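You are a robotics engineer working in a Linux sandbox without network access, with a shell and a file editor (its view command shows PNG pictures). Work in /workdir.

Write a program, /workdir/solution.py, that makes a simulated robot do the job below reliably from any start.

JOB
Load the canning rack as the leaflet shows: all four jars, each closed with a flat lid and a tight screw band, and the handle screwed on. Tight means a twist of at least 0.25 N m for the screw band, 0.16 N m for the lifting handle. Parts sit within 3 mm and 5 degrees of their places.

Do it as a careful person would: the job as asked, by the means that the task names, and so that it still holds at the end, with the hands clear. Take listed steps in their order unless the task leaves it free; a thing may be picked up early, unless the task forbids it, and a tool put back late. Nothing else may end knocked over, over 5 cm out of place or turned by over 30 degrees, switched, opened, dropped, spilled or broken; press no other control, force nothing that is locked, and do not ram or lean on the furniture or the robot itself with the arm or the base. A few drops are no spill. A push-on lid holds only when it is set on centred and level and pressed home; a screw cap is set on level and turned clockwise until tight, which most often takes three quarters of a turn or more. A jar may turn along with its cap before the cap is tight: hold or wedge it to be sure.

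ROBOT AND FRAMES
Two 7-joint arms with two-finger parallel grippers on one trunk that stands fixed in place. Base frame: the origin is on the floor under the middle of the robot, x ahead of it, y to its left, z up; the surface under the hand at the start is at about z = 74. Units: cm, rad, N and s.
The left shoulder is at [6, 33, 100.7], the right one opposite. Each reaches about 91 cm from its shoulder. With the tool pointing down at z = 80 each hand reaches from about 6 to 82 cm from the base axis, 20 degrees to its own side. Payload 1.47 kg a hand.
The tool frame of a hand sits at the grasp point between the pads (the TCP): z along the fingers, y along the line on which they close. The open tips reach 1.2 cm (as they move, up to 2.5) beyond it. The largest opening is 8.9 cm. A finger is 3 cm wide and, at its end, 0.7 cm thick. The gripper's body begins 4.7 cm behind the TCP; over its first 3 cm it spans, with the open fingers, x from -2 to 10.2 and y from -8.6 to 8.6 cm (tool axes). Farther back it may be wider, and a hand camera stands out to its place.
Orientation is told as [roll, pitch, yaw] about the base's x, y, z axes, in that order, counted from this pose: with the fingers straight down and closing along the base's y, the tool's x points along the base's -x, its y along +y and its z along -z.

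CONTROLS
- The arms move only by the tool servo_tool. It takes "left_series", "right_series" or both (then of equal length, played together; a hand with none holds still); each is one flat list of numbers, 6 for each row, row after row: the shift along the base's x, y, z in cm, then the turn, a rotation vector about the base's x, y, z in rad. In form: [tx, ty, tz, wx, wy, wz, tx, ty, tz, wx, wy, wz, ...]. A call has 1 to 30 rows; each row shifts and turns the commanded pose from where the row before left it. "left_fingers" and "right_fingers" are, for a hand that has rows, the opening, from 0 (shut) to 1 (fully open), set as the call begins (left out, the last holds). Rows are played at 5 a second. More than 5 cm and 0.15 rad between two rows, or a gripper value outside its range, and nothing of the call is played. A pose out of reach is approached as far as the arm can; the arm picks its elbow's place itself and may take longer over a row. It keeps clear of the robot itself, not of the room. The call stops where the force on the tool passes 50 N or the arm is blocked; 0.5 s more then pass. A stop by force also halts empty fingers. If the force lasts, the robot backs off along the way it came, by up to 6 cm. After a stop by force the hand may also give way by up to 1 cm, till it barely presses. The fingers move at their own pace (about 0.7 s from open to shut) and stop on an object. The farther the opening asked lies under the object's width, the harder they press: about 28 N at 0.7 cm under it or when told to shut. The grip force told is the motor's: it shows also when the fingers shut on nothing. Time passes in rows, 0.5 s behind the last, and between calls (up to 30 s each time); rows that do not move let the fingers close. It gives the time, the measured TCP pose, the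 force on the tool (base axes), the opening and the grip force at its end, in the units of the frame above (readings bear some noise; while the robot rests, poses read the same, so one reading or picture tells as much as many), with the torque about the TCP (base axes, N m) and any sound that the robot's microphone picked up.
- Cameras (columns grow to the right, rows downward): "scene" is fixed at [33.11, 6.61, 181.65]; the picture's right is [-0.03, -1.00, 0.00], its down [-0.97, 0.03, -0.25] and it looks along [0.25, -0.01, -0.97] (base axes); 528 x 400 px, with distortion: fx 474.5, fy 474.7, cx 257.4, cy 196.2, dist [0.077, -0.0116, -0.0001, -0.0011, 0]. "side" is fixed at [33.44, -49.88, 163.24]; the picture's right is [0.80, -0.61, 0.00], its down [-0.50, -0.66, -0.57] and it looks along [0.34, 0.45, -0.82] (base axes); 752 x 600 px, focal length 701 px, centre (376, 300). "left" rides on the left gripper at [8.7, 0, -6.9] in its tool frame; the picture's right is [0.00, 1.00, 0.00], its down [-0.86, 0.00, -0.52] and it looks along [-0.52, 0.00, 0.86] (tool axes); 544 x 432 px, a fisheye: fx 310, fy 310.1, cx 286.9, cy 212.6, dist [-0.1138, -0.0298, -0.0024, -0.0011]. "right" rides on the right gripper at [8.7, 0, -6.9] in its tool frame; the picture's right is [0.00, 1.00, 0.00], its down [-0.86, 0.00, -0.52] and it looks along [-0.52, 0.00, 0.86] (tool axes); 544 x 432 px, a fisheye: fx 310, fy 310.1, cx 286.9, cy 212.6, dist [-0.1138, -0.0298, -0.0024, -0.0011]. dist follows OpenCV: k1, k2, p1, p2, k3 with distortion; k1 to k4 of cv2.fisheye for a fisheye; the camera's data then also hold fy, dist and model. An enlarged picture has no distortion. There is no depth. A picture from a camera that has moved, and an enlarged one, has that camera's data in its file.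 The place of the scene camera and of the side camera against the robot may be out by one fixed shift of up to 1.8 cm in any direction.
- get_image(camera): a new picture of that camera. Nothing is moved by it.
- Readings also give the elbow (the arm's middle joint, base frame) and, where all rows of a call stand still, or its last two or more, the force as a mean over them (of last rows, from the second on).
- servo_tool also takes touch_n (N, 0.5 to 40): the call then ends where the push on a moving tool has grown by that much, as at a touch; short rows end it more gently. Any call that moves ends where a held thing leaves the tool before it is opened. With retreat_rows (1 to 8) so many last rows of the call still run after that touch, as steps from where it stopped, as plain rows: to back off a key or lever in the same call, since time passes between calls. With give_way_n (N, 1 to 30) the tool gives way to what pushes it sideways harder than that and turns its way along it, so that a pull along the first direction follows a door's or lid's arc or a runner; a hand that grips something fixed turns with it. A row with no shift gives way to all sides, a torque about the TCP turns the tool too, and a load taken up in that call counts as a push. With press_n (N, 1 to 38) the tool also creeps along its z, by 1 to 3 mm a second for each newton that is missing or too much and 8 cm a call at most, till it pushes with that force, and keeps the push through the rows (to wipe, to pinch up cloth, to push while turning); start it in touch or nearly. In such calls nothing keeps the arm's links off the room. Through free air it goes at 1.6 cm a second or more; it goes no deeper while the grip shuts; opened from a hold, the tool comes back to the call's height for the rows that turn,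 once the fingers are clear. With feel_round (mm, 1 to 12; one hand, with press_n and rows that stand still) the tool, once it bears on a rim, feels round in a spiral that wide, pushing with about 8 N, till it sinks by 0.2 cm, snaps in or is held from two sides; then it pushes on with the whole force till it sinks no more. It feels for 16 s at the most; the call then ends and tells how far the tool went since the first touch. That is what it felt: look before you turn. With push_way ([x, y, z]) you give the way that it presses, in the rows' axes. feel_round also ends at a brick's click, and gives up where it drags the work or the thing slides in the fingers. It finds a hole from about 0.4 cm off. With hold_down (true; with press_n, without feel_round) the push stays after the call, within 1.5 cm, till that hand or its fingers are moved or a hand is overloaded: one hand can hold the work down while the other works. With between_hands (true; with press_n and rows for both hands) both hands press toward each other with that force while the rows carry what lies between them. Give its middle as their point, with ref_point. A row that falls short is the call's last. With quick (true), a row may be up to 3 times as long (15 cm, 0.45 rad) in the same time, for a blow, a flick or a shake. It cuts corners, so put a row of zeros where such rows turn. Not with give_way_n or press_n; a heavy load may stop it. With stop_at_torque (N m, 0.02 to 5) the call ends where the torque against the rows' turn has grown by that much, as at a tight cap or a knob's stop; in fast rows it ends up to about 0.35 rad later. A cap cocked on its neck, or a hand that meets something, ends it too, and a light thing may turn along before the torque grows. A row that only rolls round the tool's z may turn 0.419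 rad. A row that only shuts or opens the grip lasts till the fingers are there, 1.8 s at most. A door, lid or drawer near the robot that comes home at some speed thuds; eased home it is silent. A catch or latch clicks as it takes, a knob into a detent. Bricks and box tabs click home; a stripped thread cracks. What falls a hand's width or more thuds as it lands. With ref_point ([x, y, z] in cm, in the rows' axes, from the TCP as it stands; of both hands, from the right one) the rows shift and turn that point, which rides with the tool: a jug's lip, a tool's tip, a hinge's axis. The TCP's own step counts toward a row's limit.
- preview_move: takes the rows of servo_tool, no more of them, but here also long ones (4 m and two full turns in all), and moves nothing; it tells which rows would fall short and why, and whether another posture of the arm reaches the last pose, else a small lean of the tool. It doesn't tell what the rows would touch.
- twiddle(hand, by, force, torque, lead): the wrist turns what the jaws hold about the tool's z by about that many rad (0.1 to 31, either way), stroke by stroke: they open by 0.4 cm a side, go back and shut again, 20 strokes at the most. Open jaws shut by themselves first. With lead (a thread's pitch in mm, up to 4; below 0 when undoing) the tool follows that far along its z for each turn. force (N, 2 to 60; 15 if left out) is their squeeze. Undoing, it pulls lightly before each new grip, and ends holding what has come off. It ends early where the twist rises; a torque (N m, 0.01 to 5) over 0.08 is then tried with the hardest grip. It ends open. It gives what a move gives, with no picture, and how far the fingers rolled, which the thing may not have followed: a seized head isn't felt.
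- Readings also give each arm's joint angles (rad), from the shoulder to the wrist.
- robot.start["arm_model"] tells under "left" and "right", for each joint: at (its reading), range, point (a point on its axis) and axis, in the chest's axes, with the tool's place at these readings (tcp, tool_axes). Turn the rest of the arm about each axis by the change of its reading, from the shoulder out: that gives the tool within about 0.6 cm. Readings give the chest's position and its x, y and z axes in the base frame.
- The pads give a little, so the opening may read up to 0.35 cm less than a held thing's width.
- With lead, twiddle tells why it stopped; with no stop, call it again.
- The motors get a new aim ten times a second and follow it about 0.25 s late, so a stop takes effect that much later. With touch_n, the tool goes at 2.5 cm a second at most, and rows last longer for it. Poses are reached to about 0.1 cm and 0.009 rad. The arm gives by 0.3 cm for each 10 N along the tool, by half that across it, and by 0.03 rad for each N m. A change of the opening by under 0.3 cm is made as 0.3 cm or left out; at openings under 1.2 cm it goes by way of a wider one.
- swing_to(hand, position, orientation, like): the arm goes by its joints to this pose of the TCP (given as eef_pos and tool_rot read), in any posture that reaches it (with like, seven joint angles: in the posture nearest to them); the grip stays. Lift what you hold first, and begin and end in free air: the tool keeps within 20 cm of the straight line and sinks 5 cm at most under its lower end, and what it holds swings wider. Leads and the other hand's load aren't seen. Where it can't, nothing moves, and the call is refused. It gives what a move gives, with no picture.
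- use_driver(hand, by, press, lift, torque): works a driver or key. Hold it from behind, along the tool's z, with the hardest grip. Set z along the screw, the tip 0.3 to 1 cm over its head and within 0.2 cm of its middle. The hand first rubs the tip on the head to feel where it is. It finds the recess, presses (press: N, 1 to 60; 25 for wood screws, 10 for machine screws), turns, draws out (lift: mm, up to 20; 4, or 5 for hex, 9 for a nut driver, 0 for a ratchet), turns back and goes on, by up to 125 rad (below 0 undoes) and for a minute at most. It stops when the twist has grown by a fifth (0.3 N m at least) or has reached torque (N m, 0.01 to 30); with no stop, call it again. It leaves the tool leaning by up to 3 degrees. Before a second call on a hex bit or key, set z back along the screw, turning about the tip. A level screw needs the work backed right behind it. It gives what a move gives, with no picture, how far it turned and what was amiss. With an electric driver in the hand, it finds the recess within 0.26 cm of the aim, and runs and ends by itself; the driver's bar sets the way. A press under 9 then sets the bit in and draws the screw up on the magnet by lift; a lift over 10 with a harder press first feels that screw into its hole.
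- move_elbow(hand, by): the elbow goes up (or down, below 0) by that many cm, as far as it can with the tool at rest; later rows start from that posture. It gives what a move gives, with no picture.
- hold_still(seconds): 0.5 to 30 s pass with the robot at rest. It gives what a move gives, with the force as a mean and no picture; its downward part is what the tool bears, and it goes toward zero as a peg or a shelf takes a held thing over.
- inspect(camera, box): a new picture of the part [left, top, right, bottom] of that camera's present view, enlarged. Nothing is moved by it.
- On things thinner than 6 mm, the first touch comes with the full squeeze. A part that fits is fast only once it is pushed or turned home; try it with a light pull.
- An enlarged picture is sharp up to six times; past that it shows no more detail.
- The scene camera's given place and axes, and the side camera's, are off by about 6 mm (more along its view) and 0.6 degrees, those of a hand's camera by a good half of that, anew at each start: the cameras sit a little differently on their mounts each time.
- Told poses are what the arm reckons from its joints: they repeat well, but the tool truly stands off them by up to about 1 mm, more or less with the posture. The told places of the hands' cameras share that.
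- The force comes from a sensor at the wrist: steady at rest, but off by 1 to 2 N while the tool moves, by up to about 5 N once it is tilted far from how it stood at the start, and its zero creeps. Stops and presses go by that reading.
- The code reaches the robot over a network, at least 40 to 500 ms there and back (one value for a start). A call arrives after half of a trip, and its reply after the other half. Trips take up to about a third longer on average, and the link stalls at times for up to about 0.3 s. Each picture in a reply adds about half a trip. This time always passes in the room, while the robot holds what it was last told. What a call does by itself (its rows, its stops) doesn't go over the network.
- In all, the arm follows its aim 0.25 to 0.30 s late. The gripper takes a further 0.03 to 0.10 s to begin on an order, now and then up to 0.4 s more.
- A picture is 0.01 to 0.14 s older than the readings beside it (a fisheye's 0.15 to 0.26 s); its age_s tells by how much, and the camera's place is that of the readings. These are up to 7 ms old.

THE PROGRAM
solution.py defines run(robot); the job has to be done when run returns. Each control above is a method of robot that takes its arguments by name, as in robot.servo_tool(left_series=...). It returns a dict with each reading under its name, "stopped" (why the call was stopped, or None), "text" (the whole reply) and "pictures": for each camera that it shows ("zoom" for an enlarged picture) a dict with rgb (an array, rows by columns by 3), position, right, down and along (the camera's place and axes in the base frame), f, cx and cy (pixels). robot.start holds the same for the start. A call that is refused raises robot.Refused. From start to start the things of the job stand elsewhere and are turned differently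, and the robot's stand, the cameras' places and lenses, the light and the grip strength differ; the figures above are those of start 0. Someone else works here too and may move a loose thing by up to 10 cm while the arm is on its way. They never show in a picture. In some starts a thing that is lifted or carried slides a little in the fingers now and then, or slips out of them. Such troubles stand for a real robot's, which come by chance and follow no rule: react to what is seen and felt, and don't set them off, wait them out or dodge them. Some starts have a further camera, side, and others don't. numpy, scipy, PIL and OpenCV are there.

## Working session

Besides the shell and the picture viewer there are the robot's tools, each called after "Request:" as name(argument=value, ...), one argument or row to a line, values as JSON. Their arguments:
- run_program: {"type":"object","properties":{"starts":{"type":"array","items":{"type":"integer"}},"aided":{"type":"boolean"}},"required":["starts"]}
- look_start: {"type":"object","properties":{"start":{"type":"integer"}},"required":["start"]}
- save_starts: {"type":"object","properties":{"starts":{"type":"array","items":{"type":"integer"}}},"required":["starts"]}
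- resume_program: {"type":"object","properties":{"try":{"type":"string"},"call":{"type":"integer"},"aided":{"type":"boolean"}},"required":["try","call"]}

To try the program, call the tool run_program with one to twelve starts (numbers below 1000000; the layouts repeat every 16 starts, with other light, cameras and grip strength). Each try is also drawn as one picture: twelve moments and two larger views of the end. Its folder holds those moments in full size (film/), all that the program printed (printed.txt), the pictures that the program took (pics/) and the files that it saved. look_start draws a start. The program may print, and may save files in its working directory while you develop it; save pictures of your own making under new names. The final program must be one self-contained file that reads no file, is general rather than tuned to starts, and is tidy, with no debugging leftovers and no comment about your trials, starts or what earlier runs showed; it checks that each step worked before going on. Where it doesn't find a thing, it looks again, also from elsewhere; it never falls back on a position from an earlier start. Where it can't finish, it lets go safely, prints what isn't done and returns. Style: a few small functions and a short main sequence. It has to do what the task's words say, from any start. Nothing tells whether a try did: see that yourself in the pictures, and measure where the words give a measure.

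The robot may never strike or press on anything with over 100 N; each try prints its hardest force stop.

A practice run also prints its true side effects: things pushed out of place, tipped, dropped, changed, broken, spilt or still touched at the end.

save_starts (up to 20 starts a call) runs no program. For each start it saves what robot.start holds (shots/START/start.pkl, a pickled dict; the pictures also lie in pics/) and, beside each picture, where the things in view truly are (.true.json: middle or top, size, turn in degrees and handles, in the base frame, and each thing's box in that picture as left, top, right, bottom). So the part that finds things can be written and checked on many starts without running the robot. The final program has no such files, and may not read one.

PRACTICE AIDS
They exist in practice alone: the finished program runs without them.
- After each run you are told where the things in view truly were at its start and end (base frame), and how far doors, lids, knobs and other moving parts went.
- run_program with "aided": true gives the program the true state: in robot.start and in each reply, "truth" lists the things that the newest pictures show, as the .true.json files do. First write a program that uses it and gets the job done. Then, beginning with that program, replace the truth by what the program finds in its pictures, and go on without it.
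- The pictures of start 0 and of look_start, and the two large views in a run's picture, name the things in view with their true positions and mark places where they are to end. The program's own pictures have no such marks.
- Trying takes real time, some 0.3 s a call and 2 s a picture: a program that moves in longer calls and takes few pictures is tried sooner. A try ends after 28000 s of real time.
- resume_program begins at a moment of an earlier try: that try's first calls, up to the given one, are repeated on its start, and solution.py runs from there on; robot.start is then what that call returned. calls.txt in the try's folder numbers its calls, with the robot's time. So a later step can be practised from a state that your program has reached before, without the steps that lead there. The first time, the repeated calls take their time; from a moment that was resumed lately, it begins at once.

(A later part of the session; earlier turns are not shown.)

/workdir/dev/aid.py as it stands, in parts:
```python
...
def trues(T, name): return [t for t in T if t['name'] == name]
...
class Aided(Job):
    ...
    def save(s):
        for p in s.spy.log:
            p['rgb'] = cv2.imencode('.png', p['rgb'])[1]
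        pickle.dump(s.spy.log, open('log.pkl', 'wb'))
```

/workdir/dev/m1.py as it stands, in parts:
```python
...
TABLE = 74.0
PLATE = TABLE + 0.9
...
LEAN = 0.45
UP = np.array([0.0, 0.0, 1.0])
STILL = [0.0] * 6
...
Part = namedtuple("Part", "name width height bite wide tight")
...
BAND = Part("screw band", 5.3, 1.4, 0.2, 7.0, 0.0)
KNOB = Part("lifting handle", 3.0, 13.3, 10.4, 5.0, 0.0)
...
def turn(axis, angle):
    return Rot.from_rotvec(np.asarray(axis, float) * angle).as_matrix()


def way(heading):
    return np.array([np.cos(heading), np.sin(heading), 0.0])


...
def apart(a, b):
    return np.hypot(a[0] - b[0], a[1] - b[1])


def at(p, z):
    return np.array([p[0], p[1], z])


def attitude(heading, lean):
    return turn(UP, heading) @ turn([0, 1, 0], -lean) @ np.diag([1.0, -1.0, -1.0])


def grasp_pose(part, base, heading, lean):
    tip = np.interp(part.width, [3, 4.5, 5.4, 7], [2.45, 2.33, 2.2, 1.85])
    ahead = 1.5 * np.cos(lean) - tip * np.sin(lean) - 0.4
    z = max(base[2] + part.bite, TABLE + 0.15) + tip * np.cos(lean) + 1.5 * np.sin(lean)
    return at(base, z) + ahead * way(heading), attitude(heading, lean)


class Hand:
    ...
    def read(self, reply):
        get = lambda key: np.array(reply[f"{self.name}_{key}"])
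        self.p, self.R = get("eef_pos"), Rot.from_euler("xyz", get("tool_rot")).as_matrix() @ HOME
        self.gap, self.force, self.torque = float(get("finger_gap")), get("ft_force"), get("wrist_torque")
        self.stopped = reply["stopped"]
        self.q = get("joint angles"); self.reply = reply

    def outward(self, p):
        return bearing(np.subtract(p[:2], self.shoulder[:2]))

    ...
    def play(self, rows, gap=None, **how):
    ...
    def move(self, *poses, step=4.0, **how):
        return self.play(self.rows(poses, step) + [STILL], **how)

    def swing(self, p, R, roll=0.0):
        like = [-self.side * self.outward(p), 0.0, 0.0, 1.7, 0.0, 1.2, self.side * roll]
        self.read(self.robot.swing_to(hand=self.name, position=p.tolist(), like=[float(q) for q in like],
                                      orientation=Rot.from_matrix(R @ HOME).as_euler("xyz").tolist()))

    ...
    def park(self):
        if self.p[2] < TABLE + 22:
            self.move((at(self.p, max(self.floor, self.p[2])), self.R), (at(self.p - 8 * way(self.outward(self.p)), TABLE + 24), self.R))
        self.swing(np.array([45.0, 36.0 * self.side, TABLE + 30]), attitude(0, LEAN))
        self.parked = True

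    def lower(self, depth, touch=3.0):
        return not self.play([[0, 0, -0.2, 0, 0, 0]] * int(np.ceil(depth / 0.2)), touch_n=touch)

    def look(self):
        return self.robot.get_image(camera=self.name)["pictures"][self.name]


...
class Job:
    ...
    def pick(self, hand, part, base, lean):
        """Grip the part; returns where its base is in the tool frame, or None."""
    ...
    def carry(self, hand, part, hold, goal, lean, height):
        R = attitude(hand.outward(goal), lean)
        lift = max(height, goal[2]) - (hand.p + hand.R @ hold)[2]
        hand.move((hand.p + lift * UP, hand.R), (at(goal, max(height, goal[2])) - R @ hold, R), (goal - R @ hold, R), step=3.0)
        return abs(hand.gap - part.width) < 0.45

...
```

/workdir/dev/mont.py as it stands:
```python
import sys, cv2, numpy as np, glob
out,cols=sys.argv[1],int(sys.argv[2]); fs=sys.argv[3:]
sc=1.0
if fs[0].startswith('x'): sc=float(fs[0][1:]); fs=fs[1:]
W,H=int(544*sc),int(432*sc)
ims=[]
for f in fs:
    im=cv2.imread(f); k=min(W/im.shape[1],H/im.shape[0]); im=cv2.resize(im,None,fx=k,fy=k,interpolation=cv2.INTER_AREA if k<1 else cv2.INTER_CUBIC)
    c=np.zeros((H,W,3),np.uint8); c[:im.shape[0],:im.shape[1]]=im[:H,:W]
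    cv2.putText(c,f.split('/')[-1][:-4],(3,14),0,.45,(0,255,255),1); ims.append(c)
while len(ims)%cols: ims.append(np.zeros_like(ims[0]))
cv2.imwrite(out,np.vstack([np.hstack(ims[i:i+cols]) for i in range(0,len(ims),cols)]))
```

Request:
resume_program(
  try="015_start0",
  call=165,
  aided=true,
)

```text
start 0: the program ran to its end; ended at 414 s after 88 calls; force stops 0; side effects: none; picture: runs/016_start0/film.png
truly, at the start (base frame, cm): canning rack middle [69.5, 8.1, 75.4], turned 105.0 degrees; canning jar middle [70.3, 33.3, 77.3], turned -16.0 degrees; flat lid middle [52.0, 17.0, 76.2], turned -90.0 degrees; canning jar middle [66.4, 25.3, 77.3], turned -177.0 degrees; flat lid middle [52.0, 9.0, 76.2], turned -90.0 degrees; canning jar middle [79.8, 46.5, 77.3], turned 151.0 degrees; flat lid middle [52.0, 1.0, 76.2], turned -90.0 degrees; canning jar middle [86.8, 34.0, 77.3], turned 166.0 degrees; flat lid middle [52.0, -7.0, 76.2], turned -90.0 degrees; screw band middle [61.1, -14.5, 74.7], turned -176.0 degrees; screw band middle [80.7, -21.1, 74.7], turned -177.0 degrees; screw band middle [42.1, -3.6, 74.7], turned 98.0 degrees; screw band middle [51.7, -17.6, 74.7], turned 9.0 degrees; lifting handle middle [63.0, -36.6, 75.7], turned 157.0 degrees; lid stand middle [52.0, 5.0, 75.0], turned -90.0 degrees
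truly, at the end (base frame, cm): canning rack middle [70.2, 8.3, 75.4], turned 104.0 degrees; canning jar middle [75.9, 4.9, 78.2], turned -39.0 degrees; flat lid middle [73.6, 13.8, 81.5], turned -73.0 degrees; canning jar middle [66.9, 2.6, 78.2], turned 74.0 degrees; flat lid middle [64.6, 11.7, 81.5], turned -70.0 degrees; canning jar middle [73.6, 13.9, 78.2], turned 125.0 degrees; flat lid middle [75.9, 4.9, 81.5], turned -79.0 degrees; canning jar middle [64.6, 11.8, 78.2], turned 145.0 degrees; flat lid middle [66.8, 2.6, 81.5], turned -152.0 degrees; screw band middle [66.9, 2.6, 81.2], turned 26.0 degrees; screw band middle [80.7, -21.1, 74.7], turned -177.0 degrees; screw band middle [42.1, -3.6, 74.7], turned 98.0 degrees; screw band middle [51.7, -17.6, 74.7], turned 9.0 degrees; lifting handle middle [63.0, -36.6, 75.7], turned 157.0 degrees; lid stand middle [52.0, 5.0, 75.0], turned -90.0 degrees; leaflet middle [96.5, -2.3, 87.3], turned -88.0 degrees
0 0 rel 310.0 rack [70.2, 8.4, 75.4] 104.0 0 call 34
at [-0.03 -0.01  0.04] [-0.1  0.  -0.1] [-0.03 -0.06 -0.02]
shut [-0.03  0.02  0.06] [-0.1  0.3  2.4] [-0.07 -0.01 -0.04]
lean [-0.75 -1.73  0.22] [ 0.5  3.4 12.1] [ 0.07 -0.14 -0.05] 0.1254046171908807 -0.02008605704211858 5.35
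 band [66.4, 1.4, 81.6] 15 jar [66.6, 2.1, 78.7] 109.0 15 rel 309.0 rack [70.2, 8.4, 75.4] 104.0 0 call 38
twist [0.04 0.24 0.19 0.14 0.11 0.23 0.37 0.4  0.4  0.27 0.32 0.38] [ 0.7  0.5 12.5] -0.16066172304294407 [-0.74 -2.04 -0.68]
 band [66.2, 1.1, 81.7] 18 jar [66.5, 2.0, 78.8] 99.0 18 rel 307.0 rack [70.2, 8.3, 75.4] 104.0 0 call 51
back [ 0.03 -0.28 -0.99] [-1.1  1.9 11.8] [-0.17 -0.03 -0.04]
open [ 0.08 -0.3  -1.  ] [ 0.  -0.1 -0.3]
up [-0.23 -0.29  1.05] [-0.2 -0.1 -0.1]
== 0.3 -1 12.0 -1 band [66.8, 2.6, 81.2] 0 jar [66.8, 2.6, 78.2] 98.0 0 rel 309.0 rack [70.2, 8.3, 75.4] 104.0 0 call 55
at [-0.   -0.03  0.07] [-0.1  0.  -0.1] [-0.03 -0.03 -0.03]
shut [-0.02 -0.05  0.08] [ 0.1  0.  -0.2] [-0.05 -0.01 -0.04]
lean [-0.82 -1.98  0.05] [-0.9  1.3 10.4] [-0.01  0.01 -0.05] -0.013428126308164633 -0.04907799615601071 5.33
 band [66.2, 1.2, 81.6] 17 jar [66.5, 2.0, 78.8] 103.0 17 rel 307.0 rack [70.2, 8.3, 75.4] 104.0 0 call 59
twist [-0.1  -0.35 -0.15] [-1.1  1.1 12. ] 0.04010790590324981 [-0.75 -1.94  0.04]
 band [66.2, 1.2, 81.6] 17 jar [66.5, 2.0, 78.8] 109.0 17 rel 313.0 rack [70.2, 8.3, 75.4] 104.0 0 call 63
back [ 0.17 -0.12 -0.42] [-1.4  0.1 11.6] [ 0.02  0.05 -0.08]
open [ 0.15 -0.09 -0.43] [ 0.  -0.1 -0.2]
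up [-0.04 -0.14  1.72] [ 0.2 -0.2  0.1]
== 0.22 -1 12.0 1 band [66.9, 2.6, 81.2] 0 jar [66.9, 2.6, 78.2] 108.0 0 rel 315.0 rack [70.2, 8.3, 75.4] 104.0 0 call 67
at [ 0.02  0.01 -0.05] [ 0.1  0.  -0.3] [-0.03 -0.05 -0.04]
shut [ 0.01 -0.   -0.04] [ 0.1  0.1 -0.1] [-0.05 -0.05 -0.04]
lean [-0.44 -1.21  0.1 ] [ 0.3  2.8 12.3] [-0.06 -0.08 -0.04] -0.017694643476866587 -0.01755729146913745 5.35
 band [66.6, 1.7, 81.5] 10 jar [66.7, 2.2, 78.6] 109.0 10 rel 315.0 rack [70.2, 8.3, 75.4] 104.0 0 call 71
twist [0.02 0.05 0.04 0.08 0.05 0.08 0.16 0.04 0.02 0.05 0.17 0.23] [-2.1  0.6 11.8] -0.10277961862172982 [-0.54 -1.5  -0.32]
 band [66.5, 1.4, 81.6] 13 jar [66.7, 2.1, 78.7] 74.0 13 rel 311.0 rack [70.2, 8.3, 75.4] 104.0 0 call 84
back [-0.08 -0.08 -0.76] [-4.7  1.4 11.7] [ 0.04  0.04 -0.02]
open [-0.07 -0.08 -0.76] [ 0.2  0.  -0.2]
up [-0.12 -0.13  1.38] [ 0.4  0.1 -0.2]
 band [66.9, 2.6, 81.2] 0 jar [66.9, 2.6, 78.2] 74.0 0 rel 312.0 rack [70.2, 8.3, 75.4] 104.0 0 call 88
```

```bash
cd /workdir; d=$(ls -d runs/* | tail -1); head -30 $d/printed.txt | cut -c1-200
```

```text
== 0.26 1 12.0 1 band [66.8, 2.5, 81.2] 0 jar [66.8, 2.5, 78.2] 124.0 0 rel 315.0 rack [70.1, 8.4, 75.4] 104.0 0 call 1
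at [-0.02  0.04  0.02] [ 0.  -0.1 -0.1] [-0.03 -0.05 -0.02]
shut [-0.04  0.03  0.04] [-0.1  0.  -0.1] [-0.02 -0.07 -0.02]
lean [1.   1.51 0.15] [-1.8 -2.  11.4] [-0.06  0.02 -0.01] 0.06257414529726404 -0.01202675313702723 5.35
 band [67.6, 3.6, 81.6] 14 jar [67.1, 3.0, 78.7] 123.0 14 rel 315.0 rack [70.1, 8.4, 75.4] 104.0 0 call 5
twist [ 0.1   0.22  0.2   0.11  0.   -0.01  0.11  0.18  0.17  0.14  0.12  0.11] [-4.5 -3.7 12.1] -0.12090545256847705 [ 0.79  1.24 -0.38]
 band [67.4, 3.6, 81.6] 13 jar [67.0, 3.0, 78.7] 94.0 13 rel 310.0 rack [70.2, 8.4, 75.4] 104.0 0 call 18
back [ 0.1  -0.02 -0.8 ] [-5.9  0.1 12. ] [-0.21  0.19 -0.02]
open [ 0.09  0.02 -0.8 ] [ 0.  -0.1 -0.1]
up [0.08 0.2  1.29] [0.1 0.  0. ]
== 0.26 1 12.0 -1 band [66.9, 2.6, 81.2] 0 jar [66.9, 2.6, 78.2] 95.0 0 rel 311.0 rack [70.2, 8.4, 75.4] 104.0 0 call 22
at [0.02 0.02 0.01] [ 0.  -0.1  0.1] [-0.02 -0.01 -0.02]
shut [-0.   -0.01  0.03] [-0.1 -0.5 -0.2] [ 0.01 -0.04 -0.02]
lean [0.91 1.2  0.2 ] [-3.2 -3.8 11.4] [-0.04 -0.05  0.02] 0.013293012791261582 0.0032252460593457355 5.35
 band [67.6, 3.4, 81.6] 12 jar [67.1, 3.0, 78.6] 96.0 12 rel 310.0 rack [70.2, 8.4, 75.4] 104.0 0 call 26
twist [-0.04 -0.04 -0.15] [-3.7 -2.4 13.4] 0.19235434518664463 [1.02 1.36 0.16]
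 band [67.7, 3.6, 81.6] 14 jar [67.2, 3.0, 78.7] 108.0 14 rel 310.0 rack [70.2, 8.4, 75.4] 104.0 0 call 30
back [ 0.09 -0.07 -0.31] [-3.3 -0.9 10.9] [-0.03  0.07 -0.04]
open [ 0.07 -0.06 -0.31] [-0.1  0.1  0.1]
up [0.02 0.1  1.78] [-0.1  0.1 -0.1]
== 0.3 -1 12.0 1 band [66.9, 2.6, 81.2] 0 jar [66.9, 2.6, 78.2] 108.0 0 rel 310.0 rack [70.2, 8.4, 75.4] 104.0 0 call 34
at [-0.03 -0.01  0.04] [-0.1  0.  -0.1] [-0.03 -0.06 -0.02]
shut [-0.03  0.02  0.06] [-0.1  0.3  2.4] [-0.07 -0.01 -0.04]
lean [-0.75 -1.73  0.22] [ 0.5  3.4 12.1] [ 0.07 -0.14 -0.05] 0.1254046171908807 -0.02008605704211858 5.35
 band [66.4, 1.4, 81.6] 15 jar [66.6, 2.1, 78.7] 109.0 15 rel 309.0 rack [70.2, 8.4, 75.4] 104.0 0 call 38
twist [0.04 0.24 0.19 0.14 0.11 0.23 0.37 0.4  0.4  0.27 0.32 0.38] [ 0.7  0.5 12.5] -0.16066172304294407 [-0.74 -2.04 -0.68]
 band [66.2, 1.1, 81.7] 18 jar [66.5, 2.0, 78.8] 99.0 18 rel 307.0 rack [70.2, 8.3, 75.4] 104.0 0 call 51
back [ 0.03 -0.28 -0.99] [-1.1  1.9 11.8] [-0.17 -0.03 -0.04]
open [ 0.08 -0.3  -1.  ] [ 0.  -0.1 -0.3]
up [-0.23 -0.29  1.05] [-0.2 -0.1 -0.1]
```

```bash
cd /workdir && cat > dev/r3.py <<'E'

def state(job, hand, base, tag=None):
    T = hand.look()['truth']; j = min(trues(T, 'canning jar'), key=lambda t: apart(t['centre'], base)); b = min(trues(T, 'screw band'), key=lambda t: apart(t['centre'], base)); r = trues(T, 'canning rack')[0]
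    job.rack = np.array(r['centre'])
    if tag is not None: print(tag, 'band', b['centre'], 'jar', j['yaw'], j['tilt'], 'rel', (b['yaw'] - j['yaw']) % 360, 'rack', r['centre'], r['yaw'], r['tilt'])
    return at(b['centre'], PLATE + 5.5)
def run(robot):
    job = Aided(robot); hand = job.hands[0]; hand.other.parked = True
    base = np.array([66.8, 2.5, PLATE + 5.5])
    for phi, d, P, more in [(.28, 90, 6., .005), (.28, -90, 6., .005), (.28, 0, 6., .005), (.28, 180, 6., .005), (.28, 90, 9., .005), (.28, -90, 9., .005), (.28, -90, 3., .005), (.28, 90, 3., .005)]:
        base = state(job, hand, base, f'== {phi} {d} {P} {more}') - [0.05, 0.17, 0]
        head = hand.outward(base) + 0.25
        p, R = grasp_pose(BAND, base - .1 * UP, head, LEAN)
        hand.move((p + 3 * UP, R), (p, R), gap=6.6)
        hand.play([STILL], gap=0); t0 = hand.torque
        kw = dict(press_n=P, push_way=[0, 0, -1])
        v = way(head - 0.25 + np.radians(d)); pivot = at(base, PLATE + 1.0) + 2.65 * v; ax = np.cross(UP, v)
        hand.play([STILL] * 3 + [np.r_[0, 0, 0, ax * phi / 7]] * 7 + [STILL] * 2, ref_point=(pivot - hand.p).tolist(), **kw)
        axis = turn(ax, phi) @ UP
        out = []; tot = phi
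        for i in range(7):
            hand.play([np.r_[np.cross(ax * more, hand.p - pivot), ax * more - axis * .035]] * 2 + [STILL] * 2, **kw); tot += 2 * more
            axis = turn(ax, tot) @ UP
            out.append((hand.torque - t0) @ axis)
        print('twist', np.array(out), 'Fv', round(hand.force @ v, 1), 'M', round(hand.torque @ ax, 2), 'dp', hand.p - p, hand.stopped); state(job, hand, base, '   ')
        hand.play([np.r_[0, 0, 0, axis * .02]] + [np.r_[0, 0, 0, -ax * tot / 6]] * 6 + [STILL] * 3, ref_point=(pivot - hand.p).tolist(), **kw)
        print('    back', hand.p - p, hand.force)
        hand.play([STILL], gap=6.6)
        hand.move((hand.p + 3 * UP, hand.R))
    state(job, hand, base, 'end')
E
cat dev/m1.py dev/aid.py dev/r3.py > solution.py
```

```text
(no output)
```

Request:
resume_program(
  try="015_start0",
  call=165,
  aided=true,
)

```text
start 0: the program ran to its end; ended at 474 s after 121 calls; force stops 0; side effects: none; picture: runs/017_start0/film.png
truly, at the start (base frame, cm): canning rack middle [69.5, 8.1, 75.4], turned 105.0 degrees; canning jar middle [70.3, 33.3, 77.3], turned -16.0 degrees; flat lid middle [52.0, 17.0, 76.2], turned -90.0 degrees; canning jar middle [66.4, 25.3, 77.3], turned -177.0 degrees; flat lid middle [52.0, 9.0, 76.2], turned -90.0 degrees; canning jar middle [79.8, 46.5, 77.3], turned 151.0 degrees; flat lid middle [52.0, 1.0, 76.2], turned -90.0 degrees; canning jar middle [86.8, 34.0, 77.3], turned 166.0 degrees; flat lid middle [52.0, -7.0, 76.2], turned -90.0 degrees; screw band middle [61.1, -14.5, 74.7], turned -176.0 degrees; screw band middle [80.7, -21.1, 74.7], turned -177.0 degrees; screw band middle [42.1, -3.6, 74.7], turned 98.0 degrees; screw band middle [51.7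, -17.6, 74.7], turned 9.0 degrees; lifting handle middle [63.0, -36.6, 75.7], turned 157.0 degrees; lid stand middle [52.0, 5.0, 75.0], turned -90.0 degrees
truly, at the end (base frame, cm): canning rack middle [70.5, 8.1, 75.4], turned 93.0 degrees; canning jar middle [75.5, 3.8, 78.2], turned -49.0 degrees; flat lid middle [74.9, 13.0, 81.5], turned -83.0 degrees; canning jar middle [66.2, 3.3, 78.2], turned 2.0 degrees; flat lid middle [65.8, 12.5, 81.5], turned -82.0 degrees; canning jar middle [74.9, 13.1, 78.2], turned 115.0 degrees; flat lid middle [75.5, 3.8, 81.5], turned -89.0 degrees; canning jar middle [65.7, 12.5, 78.2], turned 135.0 degrees; flat lid middle [66.2, 3.3, 81.5], turned 136.0 degrees; screw band middle [66.2, 3.3, 81.2], turned -51.0 degrees; screw band middle [80.7, -21.1, 74.7], turned -177.0 degrees; screw band middle [42.1, -3.6, 74.7], turned 98.0 degrees; screw band middle [51.7, -17.6, 74.7], turned 9.0 degrees; lifting handle middle [63.0, -36.6, 75.7], turned 157.0 degrees; lid stand middle [52.0, 5.0, 75.0], turned -90.0 degrees; leaflet middle [96.5, -2.3, 87.3], turned -88.0 degrees
15.0 rack [70.1, 8.4, 75.4] 104.0 0
twist [0.2  0.16 0.19 0.34 0.38 0.39 0.35] Fv -3.6 M 0.01 dp [1.2  1.94 0.2 ] None
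    band [67.3, 4.3, 81.7] jar 118.0 19 rel 307.0 rack [70.2, 8.4, 75.4] 103.0 0
    back [ 0.23 -0.12 -0.32] [-0.5 -0.6  5.6]
== 0.28 -90 6.0 0.005 band [66.6, 2.8, 81.2] jar 115.0 0 rel 309.0 rack [70.2, 8.4, 75.4] 103.0 0
twist [ 0.23  0.18 -0.02  0.02  0.16  0.27  0.24] Fv -1.0 M -0.19 dp [-1.02 -2.19  0.24] None
    band [66.0, 1.1, 81.7] jar 92.0 19 rel 307.0 rack [70.3, 8.2, 75.4] 101.0 0
    back [ 0.01 -0.09 -0.11] [-1.3  0.1  5.9]
== 0.28 0 6.0 0.005 band [66.6, 2.7, 81.2] jar 92.0 0 rel 308.0 rack [70.3, 8.2, 75.4] 101.0 0
twist [ 0.29  0.25  0.11 -0.01  0.02  0.31  0.24] Fv -3.3 M 0.13 dp [ 2.3  -1.12  0.16] None
    band [68.1, 2.1, 81.7] jar 72.0 17 rel 309.0 rack [70.6, 8.1, 75.4] 100.0 0
    back [ 0.18 -0.21 -0.03] [ 2.9 -2.   6.2]
== 0.28 180 6.0 0.005 band [66.6, 2.7, 81.2] jar 71.0 0 rel 308.0 rack [70.6, 8.1, 75.4] 100.0 0
twist [ 0.21  0.21  0.08 -0.01 -0.01  0.07  0.27] Fv -2.5 M 0.18 dp [-2.2   1.03  0.26] None
    band [65.1, 3.4, 81.6] jar 47.0 15 rel 308.0 rack [70.4, 8.1, 75.4] 98.0 0
    back [0.   0.07 0.1 ] [-3.3 -0.8  6.5]
== 0.28 90 9.0 0.005 band [66.4, 2.9, 81.2] jar 48.0 0 rel 308.0 rack [70.4, 8.1, 75.4] 98.0 0
twist [0.4  0.44 0.4  0.37 0.18 0.22 0.3 ] Fv -6.1 M -0.08 dp [1.21 1.76 0.03] None
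    band [66.9, 4.6, 81.7] jar 42.0 16 rel 308.0 rack [70.5, 8.4, 75.4] 96.0 0
    back [ 0.35  0.05 -0.52] [ 0.6 -1.1  7.5]
== 0.28 -90 9.0 0.005 band [66.2, 3.4, 81.2] jar 44.0 0 rel 308.0 rack [70.5, 8.4, 75.4] 96.0 0
twist [0.1  0.24 0.4  0.31 0.34 0.28 0.3 ] Fv -4.7 M -0.15 dp [-0.83 -1.84 -0.22] None
    band [65.8, 1.9, 81.6] jar 38.0 15 rel 308.0 rack [70.5, 8.2, 75.4] 94.0 0
    back [-0.13 -0.13 -0.81] [-3.9  1.2  8.8]
== 0.28 -90 3.0 0.005 band [66.2, 3.2, 81.2] jar 40.0 0 rel 307.0 rack [70.5, 8.2, 75.4] 94.0 0
twist [ 0.24  0.13  0.19  0.24 -0.   -0.01  0.07] Fv -2.8 M 0.17 dp [-1.03 -2.06  0.21] None
    band [65.8, 1.5, 81.6] jar 23.0 19 rel 309.0 rack [70.5, 8.1, 75.4] 93.0 0
    back [-0.08  0.07 -0.02] [-0.3  0.7  2.7]
== 0.28 90 3.0 0.005 band [66.2, 3.1, 81.2] jar 26.0 0 rel 306.0 rack [70.5, 8.1, 75.4] 93.0 0
twist [ 0.09  0.33  0.14  0.11 -0.01  0.    0.05] Fv -3.1 M 0.18 dp [1.09 2.12 0.35] None
    band [66.9, 4.7, 81.7] jar -1.0 20 rel 310.0 rack [70.5, 8.1, 75.4] 93.0 0
    back [0.13 0.02 0.  ] [-1.3 -1.   3.4]
end band [66.2, 3.3, 81.2] jar 2.0 0 rel 307.0 rack [70.5, 8.1, 75.4] 93.0 0
```

```bash
cd /workdir; d=$(ls -d runs/* | tail -1); head -18 $d/printed.txt | cut -c1-200
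```

```text
== 0.28 90 6.0 0.005 band [66.8, 2.5, 81.2] jar 124.0 0 rel 315.0 rack [70.1, 8.4, 75.4] 104.0 0
twist [0.2  0.16 0.19 0.34 0.38 0.39 0.35] Fv -3.6 M 0.01 dp [1.2  1.94 0.2 ] None
    band [67.3, 4.3, 81.7] jar 118.0 19 rel 307.0 rack [70.2, 8.4, 75.4] 103.0 0
    back [ 0.23 -0.12 -0.32] [-0.5 -0.6  5.6]
== 0.28 -90 6.0 0.005 band [66.6, 2.8, 81.2] jar 115.0 0 rel 309.0 rack [70.2, 8.4, 75.4] 103.0 0
twist [ 0.23  0.18 -0.02  0.02  0.16  0.27  0.24] Fv -1.0 M -0.19 dp [-1.02 -2.19  0.24] None
    band [66.0, 1.1, 81.7] jar 92.0 19 rel 307.0 rack [70.3, 8.2, 75.4] 101.0 0
    back [ 0.01 -0.09 -0.11] [-1.3  0.1  5.9]
== 0.28 0 6.0 0.005 band [66.6, 2.7, 81.2] jar 92.0 0 rel 308.0 rack [70.3, 8.2, 75.4] 101.0 0
twist [ 0.29  0.25  0.11 -0.01  0.02  0.31  0.24] Fv -3.3 M 0.13 dp [ 2.3  -1.12  0.16] None
    band [68.1, 2.1, 81.7] jar 72.0 17 rel 309.0 rack [70.6, 8.1, 75.4] 100.0 0
    back [ 0.18 -0.21 -0.03] [ 2.9 -2.   6.2]
== 0.28 180 6.0 0.005 band [66.6, 2.7, 81.2] jar 71.0 0 rel 308.0 rack [70.6, 8.1, 75.4] 100.0 0
twist [ 0.21  0.21  0.08 -0.01 -0.01  0.07  0.27] Fv -2.5 M 0.18 dp [-2.2   1.03  0.26] None
    band [65.1, 3.4, 81.6] jar 47.0 15 rel 308.0 rack [70.4, 8.1, 75.4] 98.0 0
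    back [0.   0.07 0.1 ] [-3.3 -0.8  6.5]
== 0.28 90 9.0 0.005 band [66.4, 2.9, 81.2] jar 48.0 0 rel 308.0 rack [70.4, 8.1, 75.4] 98.0 0
twist [0.4  0.44 0.4  0.37 0.18 0.22 0.3 ] Fv -6.1 M -0.08 dp [1.21 1.76 0.03] None
```

```bash
cd /workdir && cat > dev/r4.py <<'E'

def tell(job, hand, tag):
    T = hand.look()['truth']; t = trues(T, 'lifting handle'); r = trues(T, 'canning rack')
    print(tag, [(x['centre'], x['yaw'], x['tilt']) for x in t + r], 'tcp', hand.p, hand.gap, hand.force, hand.torque, hand.q, (hand.stopped or '')[:50], job.spy.n)
    return t[0] if t else None
ROD = Part('lifting handle', 1.1, 3.8, 0.7, 4.0, 0.0)
def run(robot):
    job = Aided(robot); left, hand = job.hands; hand.parked = True
    try:
        c = np.array([63, -36.6, 75.7]); yaw = np.radians(157); d = way(yaw)
        left.park()
        g = c + 1.3 * d
        R = attitude(yaw, 0)
        hand.swing(at(g, 95), R, roll=yaw - hand.outward(g)); hand.parked = False
        hand.move((at(g, 88), R), gap=4.0); tell(job, hand, 'over')
        hand.move((at(g, 77.2), R)); hand.play([STILL], gap=0); tell(job, hand, 'grip')
        spot = np.array([58, -22, TABLE]); out = hand.outward(spot)
        hand.move((at(g, 81), R), (at(spot, 81), attitude(out, 0)), (at(spot, 87), attitude(out, 0))); tell(job, hand, 'turned')
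        R = attitude(out, np.pi / 2 - .03); hand.move((at(spot, 84) - 1.5 * way(out), R)); tell(job, hand, 'upright')
        hand.lower(3); tell(job, hand, 'down')
        hand.play([STILL], gap=5); hand.move((hand.p - 7 * way(out), R)); t = tell(job, hand, 'free')
        base = at(t['centre'], TABLE)
        hand.move((hand.p + 12 * UP, R), (at(base, 94), attitude(out, LEAN))); t = tell(job, hand, 'above')
        hand.floor = 93
        job.loose = {}
        hold = job.pick(hand, KNOB, base, LEAN); tell(job, hand, 'picked')
        goal = np.array([70.1, 8.4, 77.0])
        job.carry(hand, KNOB, hold, goal, LEAN, 83); t = tell(job, hand, 'over stud')
        hand.move((hand.p + at(goal - t['centre'], 0), hand.R)); tell(job, hand, 'aligned')
        hand.lower(2.6); tell(job, hand, 'touch')
        hand.play([STILL] * 10, press_n=6, push_way=[0, 0, -1], feel_round=3); print(hand.reply['text'][-300:]); tell(job, hand, 'felt')
        for i in range(3):
            hand.play([[0, 0, 0, 0, 0, -.12]] * 2 + [STILL] * 2, press_n=6, push_way=[0, 0, -1]); tell(job, hand, 'turn')
        hand.play([STILL], gap=4.5); print(hand.p); hand.play([STILL] * 3); print(hand.p); hand.move((hand.p + 6 * UP, hand.R)); print(hand.p);  hand.play([STILL] * 3); print(hand.p); tell(job, hand, 'free')
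    finally:
        job.save()
E
cat dev/m1.py dev/aid.py dev/r4.py > solution.py
```

```text
(no output)
```

Request:
resume_program(
  try="015_start0",
  call=165,
  aided=true,
)

```text
start 0: the program ran to its end; ended at 358 s after 44 calls; force stops 0; side effects: none; picture: runs/018_start0/film.png
truly, at the start (base frame, cm): canning rack middle [69.5, 8.1, 75.4], turned 105.0 degrees; canning jar middle [70.3, 33.3, 77.3], turned -16.0 degrees; flat lid middle [52.0, 17.0, 76.2], turned -90.0 degrees; canning jar middle [66.4, 25.3, 77.3], turned -177.0 degrees; flat lid middle [52.0, 9.0, 76.2], turned -90.0 degrees; canning jar middle [79.8, 46.5, 77.3], turned 151.0 degrees; flat lid middle [52.0, 1.0, 76.2], turned -90.0 degrees; canning jar middle [86.8, 34.0, 77.3], turned 166.0 degrees; flat lid middle [52.0, -7.0, 76.2], turned -90.0 degrees; screw band middle [61.1, -14.5, 74.7], turned -176.0 degrees; screw band middle [80.7, -21.1, 74.7], turned -177.0 degrees; screw band middle [42.1, -3.6, 74.7], turned 98.0 degrees; screw band middle [51.7, -17.6, 74.7], turned 9.0 degrees; lifting handle middle [63.0, -36.6, 75.7], turned 157.0 degrees; lid stand middle [52.0, 5.0, 75.0], turned -90.0 degrees
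truly, at the end (base frame, cm): canning rack middle [69.7, 9.0, 75.4], turned 103.0 degrees; canning jar middle [75.5, 5.5, 78.2], turned -39.0 degrees; flat lid middle [73.4, 14.5, 81.5], turned -74.0 degrees; canning jar middle [66.3, 3.2, 78.2], turned 123.0 degrees; flat lid middle [64.3, 12.5, 81.5], turned -71.0 degrees; canning jar middle [73.3, 14.5, 78.2], turned 124.0 degrees; flat lid middle [75.5, 5.5, 81.5], turned -80.0 degrees; canning jar middle [64.2, 12.5, 78.2], turned 145.0 degrees; flat lid middle [66.3, 3.1, 81.5], turned -102.0 degrees; screw band middle [66.3, 3.2, 81.2], turned 78.0 degrees; screw band middle [80.7, -21.1, 74.7], turned -177.0 degrees; screw band middle [42.1, -3.6, 74.7], turned 98.0 degrees; screw band middle [51.7, -17.6, 74.7], turned 9.0 degrees; lifting handle middle [69.7, 9.0, 82.0], turned 155.0 degrees; lid stand middle [52.0, 5.0, 75.0], turned -90.0 degrees; leaflet middle [96.5, -2.3, 87.3], turned -88.0 degrees
was blocked 14
free [([56.1, -23.0, 80.7], 178.0, 0), ([70.1, 8.4, 75.4], 104.0, 0)] tcp [ 56.09 -22.95  84.09] 5.05 [ 1.1 -3.7 -0.6] [ 0.1  -0.06  0.54] [-0.24  0.95  0.43  2.5  -0.11 -1.64 -0.43] stopped in row 1 (right hand): the arm was blocked 17
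above [([56.1, -23.0, 80.7], 178.0, 0), ([70.1, 8.4, 75.4], 104.0, 0)] tcp [ 56.12 -23.06  94.06] 5.05 [ 0.5 -0.9 -0.3] [0.12 0.06 0.05] [ 0.47 -0.08 -0.28  2.39 -0.04  0.38  0.02]  19
picked [([56.1, -23.0, 80.7], 178.0, 0), ([70.1, 8.4, 75.4], 104.0, 0)] tcp [ 56.06 -23.06  87.34] 2.92 [ 0.7 -1.  -0.3] [0.1  0.08 0.05] [ 0.47  0.07 -0.26  2.45  0.07  0.17 -0.06]  25
over stud [([70.1, 8.4, 83.5], -161.0, 1), ([70.1, 8.4, 75.4], 104.0, 0)] tcp [70.06  8.41 90.26] 2.92 [ 0.7 -0.8 -2.1] [0.12 0.05 0.03] [ 0.63  0.8  -0.09  1.23  0.09  0.67 -0.04]  27
aligned [([70.1, 8.4, 83.6], -161.0, 1), ([70.1, 8.4, 75.4], 104.0, 0)] tcp [70.07  8.41 90.3 ] 2.92 [ 0.6 -0.6 -2. ] [0.09 0.05 0.04] [ 0.63  0.8  -0.09  1.23  0.09  0.67 -0.04]  29
touch [([70.1, 8.3, 82.0], -161.0, 0), ([70.1, 8.3, 75.4], 104.0, 0)] tcp [70.05  8.4  88.71] 2.92 [ 0.8 -0.9 -1. ] [0.09 0.07 0.06] [ 0.63  0.82 -0.09  1.24  0.09  0.64 -0.04] stopped in row 9 (right hand): the force on the to 31
oints allow a turn about the tool's z of: [3.491, -3.491]
the right tool went since the first touch: [-0.4, 0.62, -0.08]
chest position: [0.0, -0.01, 100.69]
chest axes: [[1.0, 0.0, 0.0001], [0.0, 1.0, 0.0001], [-0.0001, -0.0001, 1.0]]
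hardest press of base, trunk or arm so far: 56 N
stops so far: 3
felt [([69.7, 9.0, 82.0], -165.0, 0), ([69.7, 9.0, 75.4], 103.0, 0)] tcp [69.65  9.02 88.65] 2.88 [ 3.  -2.7  4.1] [0.32 0.09 0.09] [ 0.66  0.81 -0.1   1.26  0.07  0.61  0.04]  33
turn [([69.7, 9.0, 82.0], -178.0, 0), ([69.7, 9.0, 75.4], 103.0, 0)] tcp [69.64  9.04 88.65] 2.88 [ 3.5 -2.   5.1] [0.17 0.06 0.09] [ 0.76  0.84 -0.23  1.23  0.04  0.65  0.32]  35
turn [([69.7, 9.0, 82.0], 169.0, 0), ([69.7, 9.0, 75.4], 103.0, 0)] tcp [69.63  9.06 88.64] 2.88 [ 4.2 -1.5  4.8] [0.22 0.1  0.09] [ 0.85  0.89 -0.34  1.15  0.02  0.74  0.6 ]  37
turn [([69.7, 9.0, 82.0], 155.0, 0), ([69.7, 9.0, 75.4], 103.0, 0)] tcp [69.64  9.06 88.61] 2.88 [ 3.9 -1.8  5.6] [0.23 0.12 0.07] [ 0.89  0.98 -0.43  1.    0.02  0.9   0.86]  39
[69.64  9.05 88.61]
[69.64  9.06 88.62]
[69.34  9.07 93.95]
[69.34  9.08 93.95]
free [([69.7, 9.0, 82.0], 155.0, 0), ([69.7, 9.0, 75.4], 103.0, 0)] tcp [69.34  9.08 93.95] 4.53 [ 0.8 -1.2  0.1] [0.15 0.13 0.05] [ 0.88  0.94 -0.43  0.9   0.01  1.04  0.84]  44
```

```bash
cd /workdir; d=$(ls -d runs/* | tail -1); head -14 $d/printed.txt | cut -c1-260; ls $d/pics | grep png | tr '\n' ' '
```

```text
over [([63.0, -36.6, 75.7], 157.0, 92), ([70.1, 8.4, 75.4], 104.0, 0)] tcp [ 61.81 -36.04  87.95] 4.0 [0.  0.1 0.3] [-0.02  0.03 -0.02] [-0.33  0.4   0.31  1.8  -0.14  0.97 -2.7 ]  5
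grip [([62.9, -36.7, 75.7], -129.0, 92), ([70.1, 8.4, 75.4], 104.0, 0)] tcp [ 61.73 -36.18  77.2 ] 0.95 [ 0.  -0.2  0.2] [-0.01  0.06 -0.03] [-0.3   0.58  0.27  1.87 -0.23  0.73 -2.64]  8
turned [([56.7, -22.3, 85.5], 90.0, 92), ([70.1, 8.4, 75.4], 104.0, 0)] tcp [ 58.01 -21.99  87.06] 0.95 [ 0.   0.  -0.7] [-0.02  0.01 -0.02] [ 0.28  0.31 -0.07  1.93  0.03  0.9  -0.02]  10
upright [([57.3, -22.5, 81.2], 179.0, 11), ([70.1, 8.4, 75.4], 104.0, 0)] tcp [ 56.02 -22.47  82.82] 0.95 [ 1.2 -2.6 -1.5] [ 0.08 -0.01  0.42] [-0.2   0.99  0.4   2.48 -0.12 -1.65 -0.4 ] stopped in row 12 (right hand): the arm was blocke 12
down [([57.3, -22.5, 81.2], 179.0, 11), ([70.1, 8.4, 75.4], 104.0, 0)] tcp [ 56.03 -22.64  82.78] 0.95 [ 1.3 -3.5 -1.8] [ 0.1  -0.03  0.51] [-0.2   0.99  0.4   2.48 -0.11 -1.65 -0.41] stopped in row 4 (right hand): the arm was blocked 14
free [([56.1, -23.0, 80.7], 178.0, 0), ([70.1, 8.4, 75.4], 104.0, 0)] tcp [ 56.09 -22.95  84.09] 5.05 [ 1.1 -3.7 -0.6] [ 0.1  -0.06  0.54] [-0.24  0.95  0.43  2.5  -0.11 -1.64 -0.43] stopped in row 1 (right hand): the arm was blocked 17
above [([56.1, -23.0, 80.7], 178.0, 0), ([70.1, 8.4, 75.4], 104.0, 0)] tcp [ 56.12 -23.06  94.06] 5.05 [ 0.5 -0.9 -0.3] [0.12 0.06 0.05] [ 0.47 -0.08 -0.28  2.39 -0.04  0.38  0.02]  19
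picked [([56.1, -23.0, 80.7], 178.0, 0), ([70.1, 8.4, 75.4], 104.0, 0)] tcp [ 56.06 -23.06  87.34] 2.92 [ 0.7 -1.  -0.3] [0.1  0.08 0.05] [ 0.47  0.07 -0.26  2.45  0.07  0.17 -0.06]  25
over stud [([70.1, 8.4, 83.5], -161.0, 1), ([70.1, 8.4, 75.4], 104.0, 0)] tcp [70.06  8.41 90.26] 2.92 [ 0.7 -0.8 -2.1] [0.12 0.05 0.03] [ 0.63  0.8  -0.09  1.23  0.09  0.67 -0.04]  27
aligned [([70.1, 8.4, 83.6], -161.0, 1), ([70.1, 8.4, 75.4], 104.0, 0)] tcp [70.07  8.41 90.3 ] 2.92 [ 0.6 -0.6 -2. ] [0.09 0.05 0.04] [ 0.63  0.8  -0.09  1.23  0.09  0.67 -0.04]  29
touch [([70.1, 8.3, 82.0], -161.0, 0), ([70.1, 8.3, 75.4], 104.0, 0)] tcp [70.05  8.4  88.71] 2.92 [ 0.8 -0.9 -1. ] [0.09 0.07 0.06] [ 0.63  0.82 -0.09  1.24  0.09  0.64 -0.04] stopped in row 9 (right hand): the force on the to 31
oints allow a turn about the tool's z of: [3.491, -3.491]
the right tool went since the first touch: [-0.4, 0.62, -0.08]
chest position: [0.0, -0.01, 100.69]
206_right.png 209_right.png 212_right.png 214_right.png 216_right.png 219_right.png 221_right.png 223_right.png 228_right.png 230_right.png 232_right.png 234_right.png 237_right.png 239_right.png 241_right.png 243_right.png 248_right.png 
```

```bash
cd /workdir && cat > dev/fk.py <<'E'
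import pickle,numpy as np
from scipy.spatial.transform import Rotation as Rot
np.set_printoptions(precision=2,suppress=True,linewidth=200)
st=pickle.load(open('/workdir/shots/0/start.pkl','rb'))
def fk(h,q):
    m=st['arm_model'][h]; R=np.eye(3); t=np.zeros(3); P=[]
    for a,p,ax,qq in zip(m['at'],m['point'],m['axis'],q):
        P.append(R@p+t); r=Rot.from_rotvec(np.array(ax)*(qq-a)).as_matrix(); t=t+R@(p-r@p); R=R@r
    return np.array(P)+[0,0,100.7],R@m['tcp']+t+[0,0,100.7],R@np.array(m['tool_axes']).T
if __name__=='__main__':
    print(*fk('right',[-0.2,0.99,0.4,2.48,-0.12,-1.65,-0.4]),sep='\n')
E
python3 dev/fk.py; grep -n "" runs/018_start0/calls.txt | tail -45 | head -20 | tr '\n' ';'; python3 dev/mont.py v/a.png 4 runs/018_start0/pics/{206,209,214,219,221,223,228,234}_right.png
```

```text
[[  6.   -33.   100.7 ]
 [  6.   -33.   100.7 ]
 [ 30.   -37.86 116.78]
 [ 33.01 -36.38 112.74]
 [ 30.33 -25.05  79.61]
 [ 30.33 -25.05  79.61]
 [ 41.36 -25.47  85.09]]
[ 55.83 -22.36  82.74]
[[ 0.15  0.21  0.97]
 [ 0.06 -0.98  0.21]
 [ 0.99  0.03 -0.16]]
165:165 279.8 s servo_tool;166:166 281.7 s servo_tool;167:167 284.5 s swing_to;168:168 288.0 s swing_to;169:169 289.4 s servo_tool;170:170 289.6 s get_image;171:171 291.3 s servo_tool;172:172 292.6 s servo_tool;173:173 292.8 s get_image;174:174 298.6 s servo_tool;175:175 298.8 s get_image;176:176 302.2 s servo_tool;177:177 302.5 s get_image;178:178 304.0 s servo_tool;179:179 304.2 s get_image;180:180 305.6 s servo_tool;181:181 307.5 s servo_tool;182:182 307.7 s get_image;183:183 311.5 s servo_tool;184:184 311.7 s get_image;
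```

View /workdir/v/a.png

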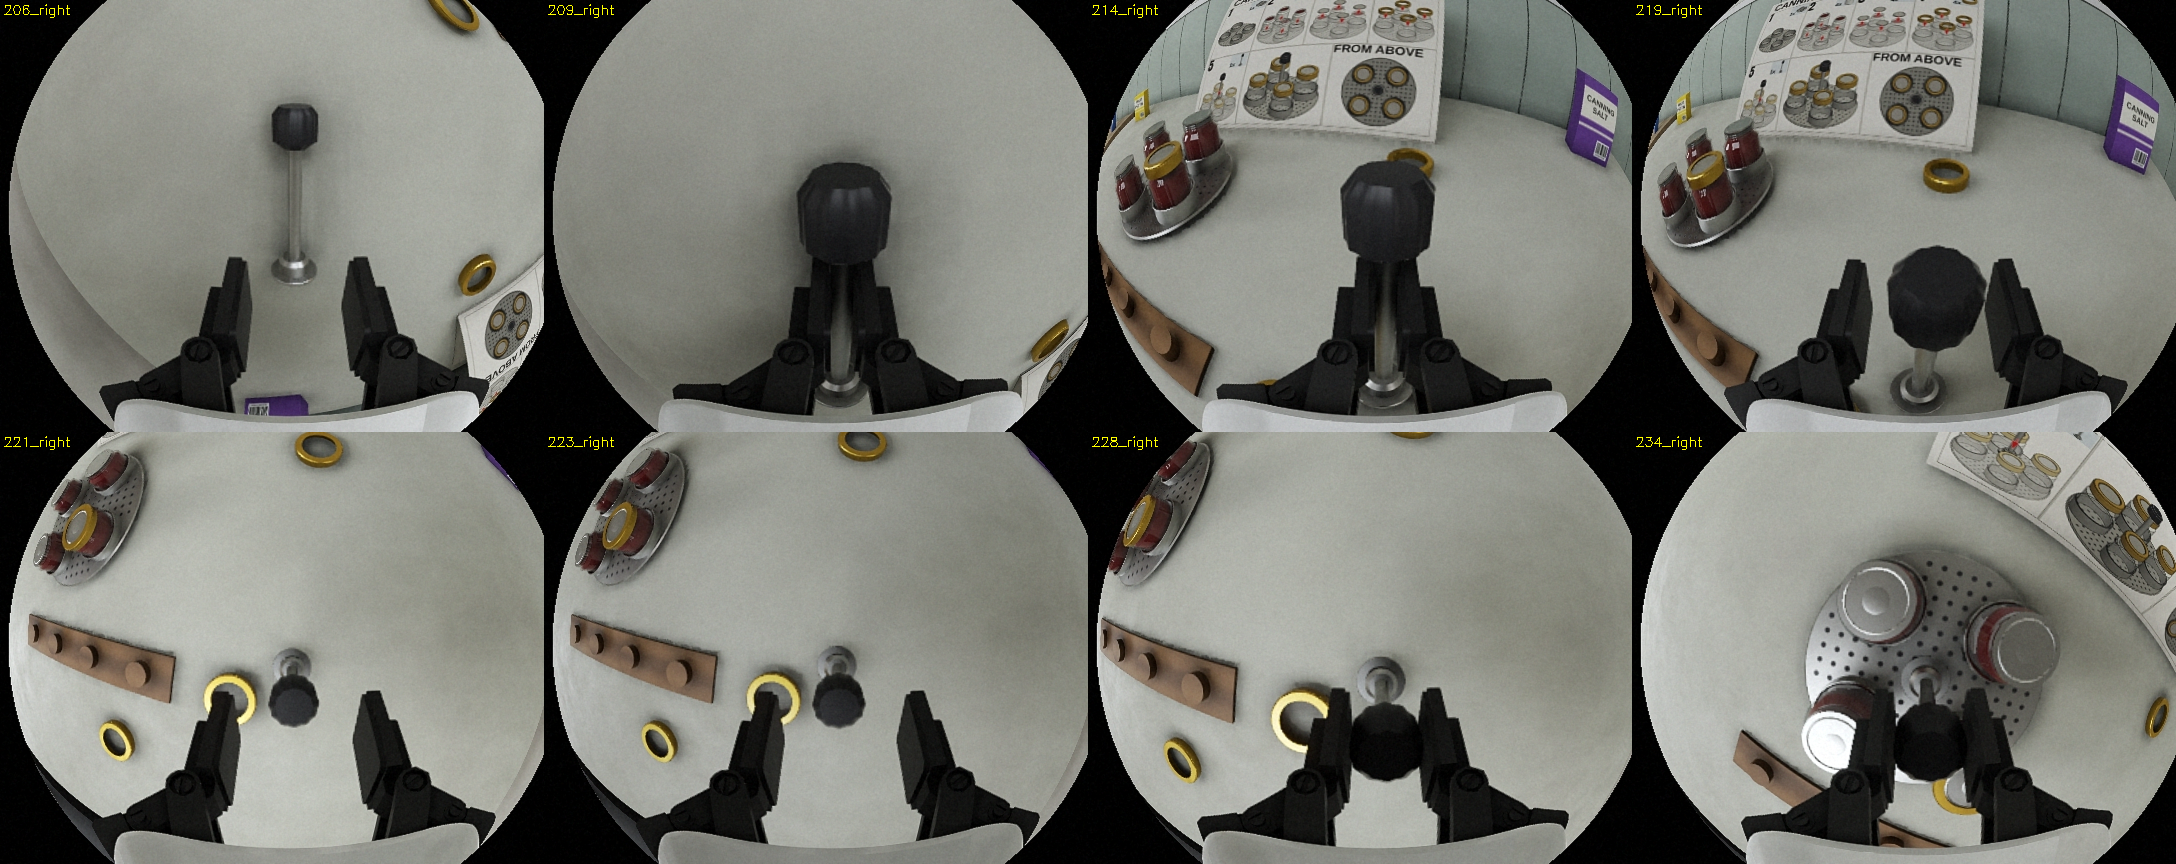

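```bash
cd /workdir && tail -1 runs/018_start0/calls.txt; cat > dev/r5.py <<'E'

def tell(job, hand, tag):
    T = hand.look()['truth']; t = trues(T, 'lifting handle'); r = trues(T, 'canning rack')
    print(tag, [(x['centre'], x['yaw'], x['tilt']) for x in t + r], 'rel', (t[0]['yaw'] - r[0]['yaw']) % 360, job.spy.n)
    return t[0] if t else None
def run(robot):
    job = Aided(robot); left, hand = job.hands; hand.parked = False; left.parked = True
    hand.read(job.spy.hold_still(seconds=.5))
    for i in range(9):
        base = at(tell(job, hand, 'stroke')['centre'], 75.0)
        p, R = grasp_pose(KNOB, base, hand.outward(base) + .7, LEAN)
        hand.move((p, R), gap=4.3); e = hand.p - p
        hand.play([STILL], gap=0); t0 = hand.torque[2]
        kw = dict(press_n=8., push_way=[0, 0, -1])
        if i in (2, 3): kw['give_way_n'] = 2.
        try:
            hand.play([STILL] * 2 + [[0, 0, 0, 0, 0, -.14]] * 10, stop_at_torque=.1, **kw)
        except robot.Refused as x:
            print('refused', x); kw.pop('give_way_n'); hand.play([STILL] * 2 + [[0, 0, 0, 0, 0, -.14]] * 10, stop_at_torque=.1, **kw)
        print('   err', e, 'dp', hand.p - p, hand.force, hand.torque[2] - t0, Rot.from_matrix(hand.R @ R.T).as_rotvec(), hand.gap, (hand.stopped or '')[:60])
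        done = False
        if hand.stopped:
            for k in range(6):
                hand.play([[0, 0, 0, 0, 0, -.03]] * 2 + [STILL] * 2, **kw); print('      ', hand.torque[2] - t0, hand.force)
                if hand.torque[2] - t0 > .28: done = True; break
        hand.play([STILL] * 3 + [[0, 0, .4, 0, 0, 0]] * 2, gap=4.3); print('   open', hand.p - p)
        if done: break
    tell(job, hand, 'end')
E
cat dev/m1.py dev/aid.py dev/r5.py > solution.py
```

```text
209 357.9 s get_image
```

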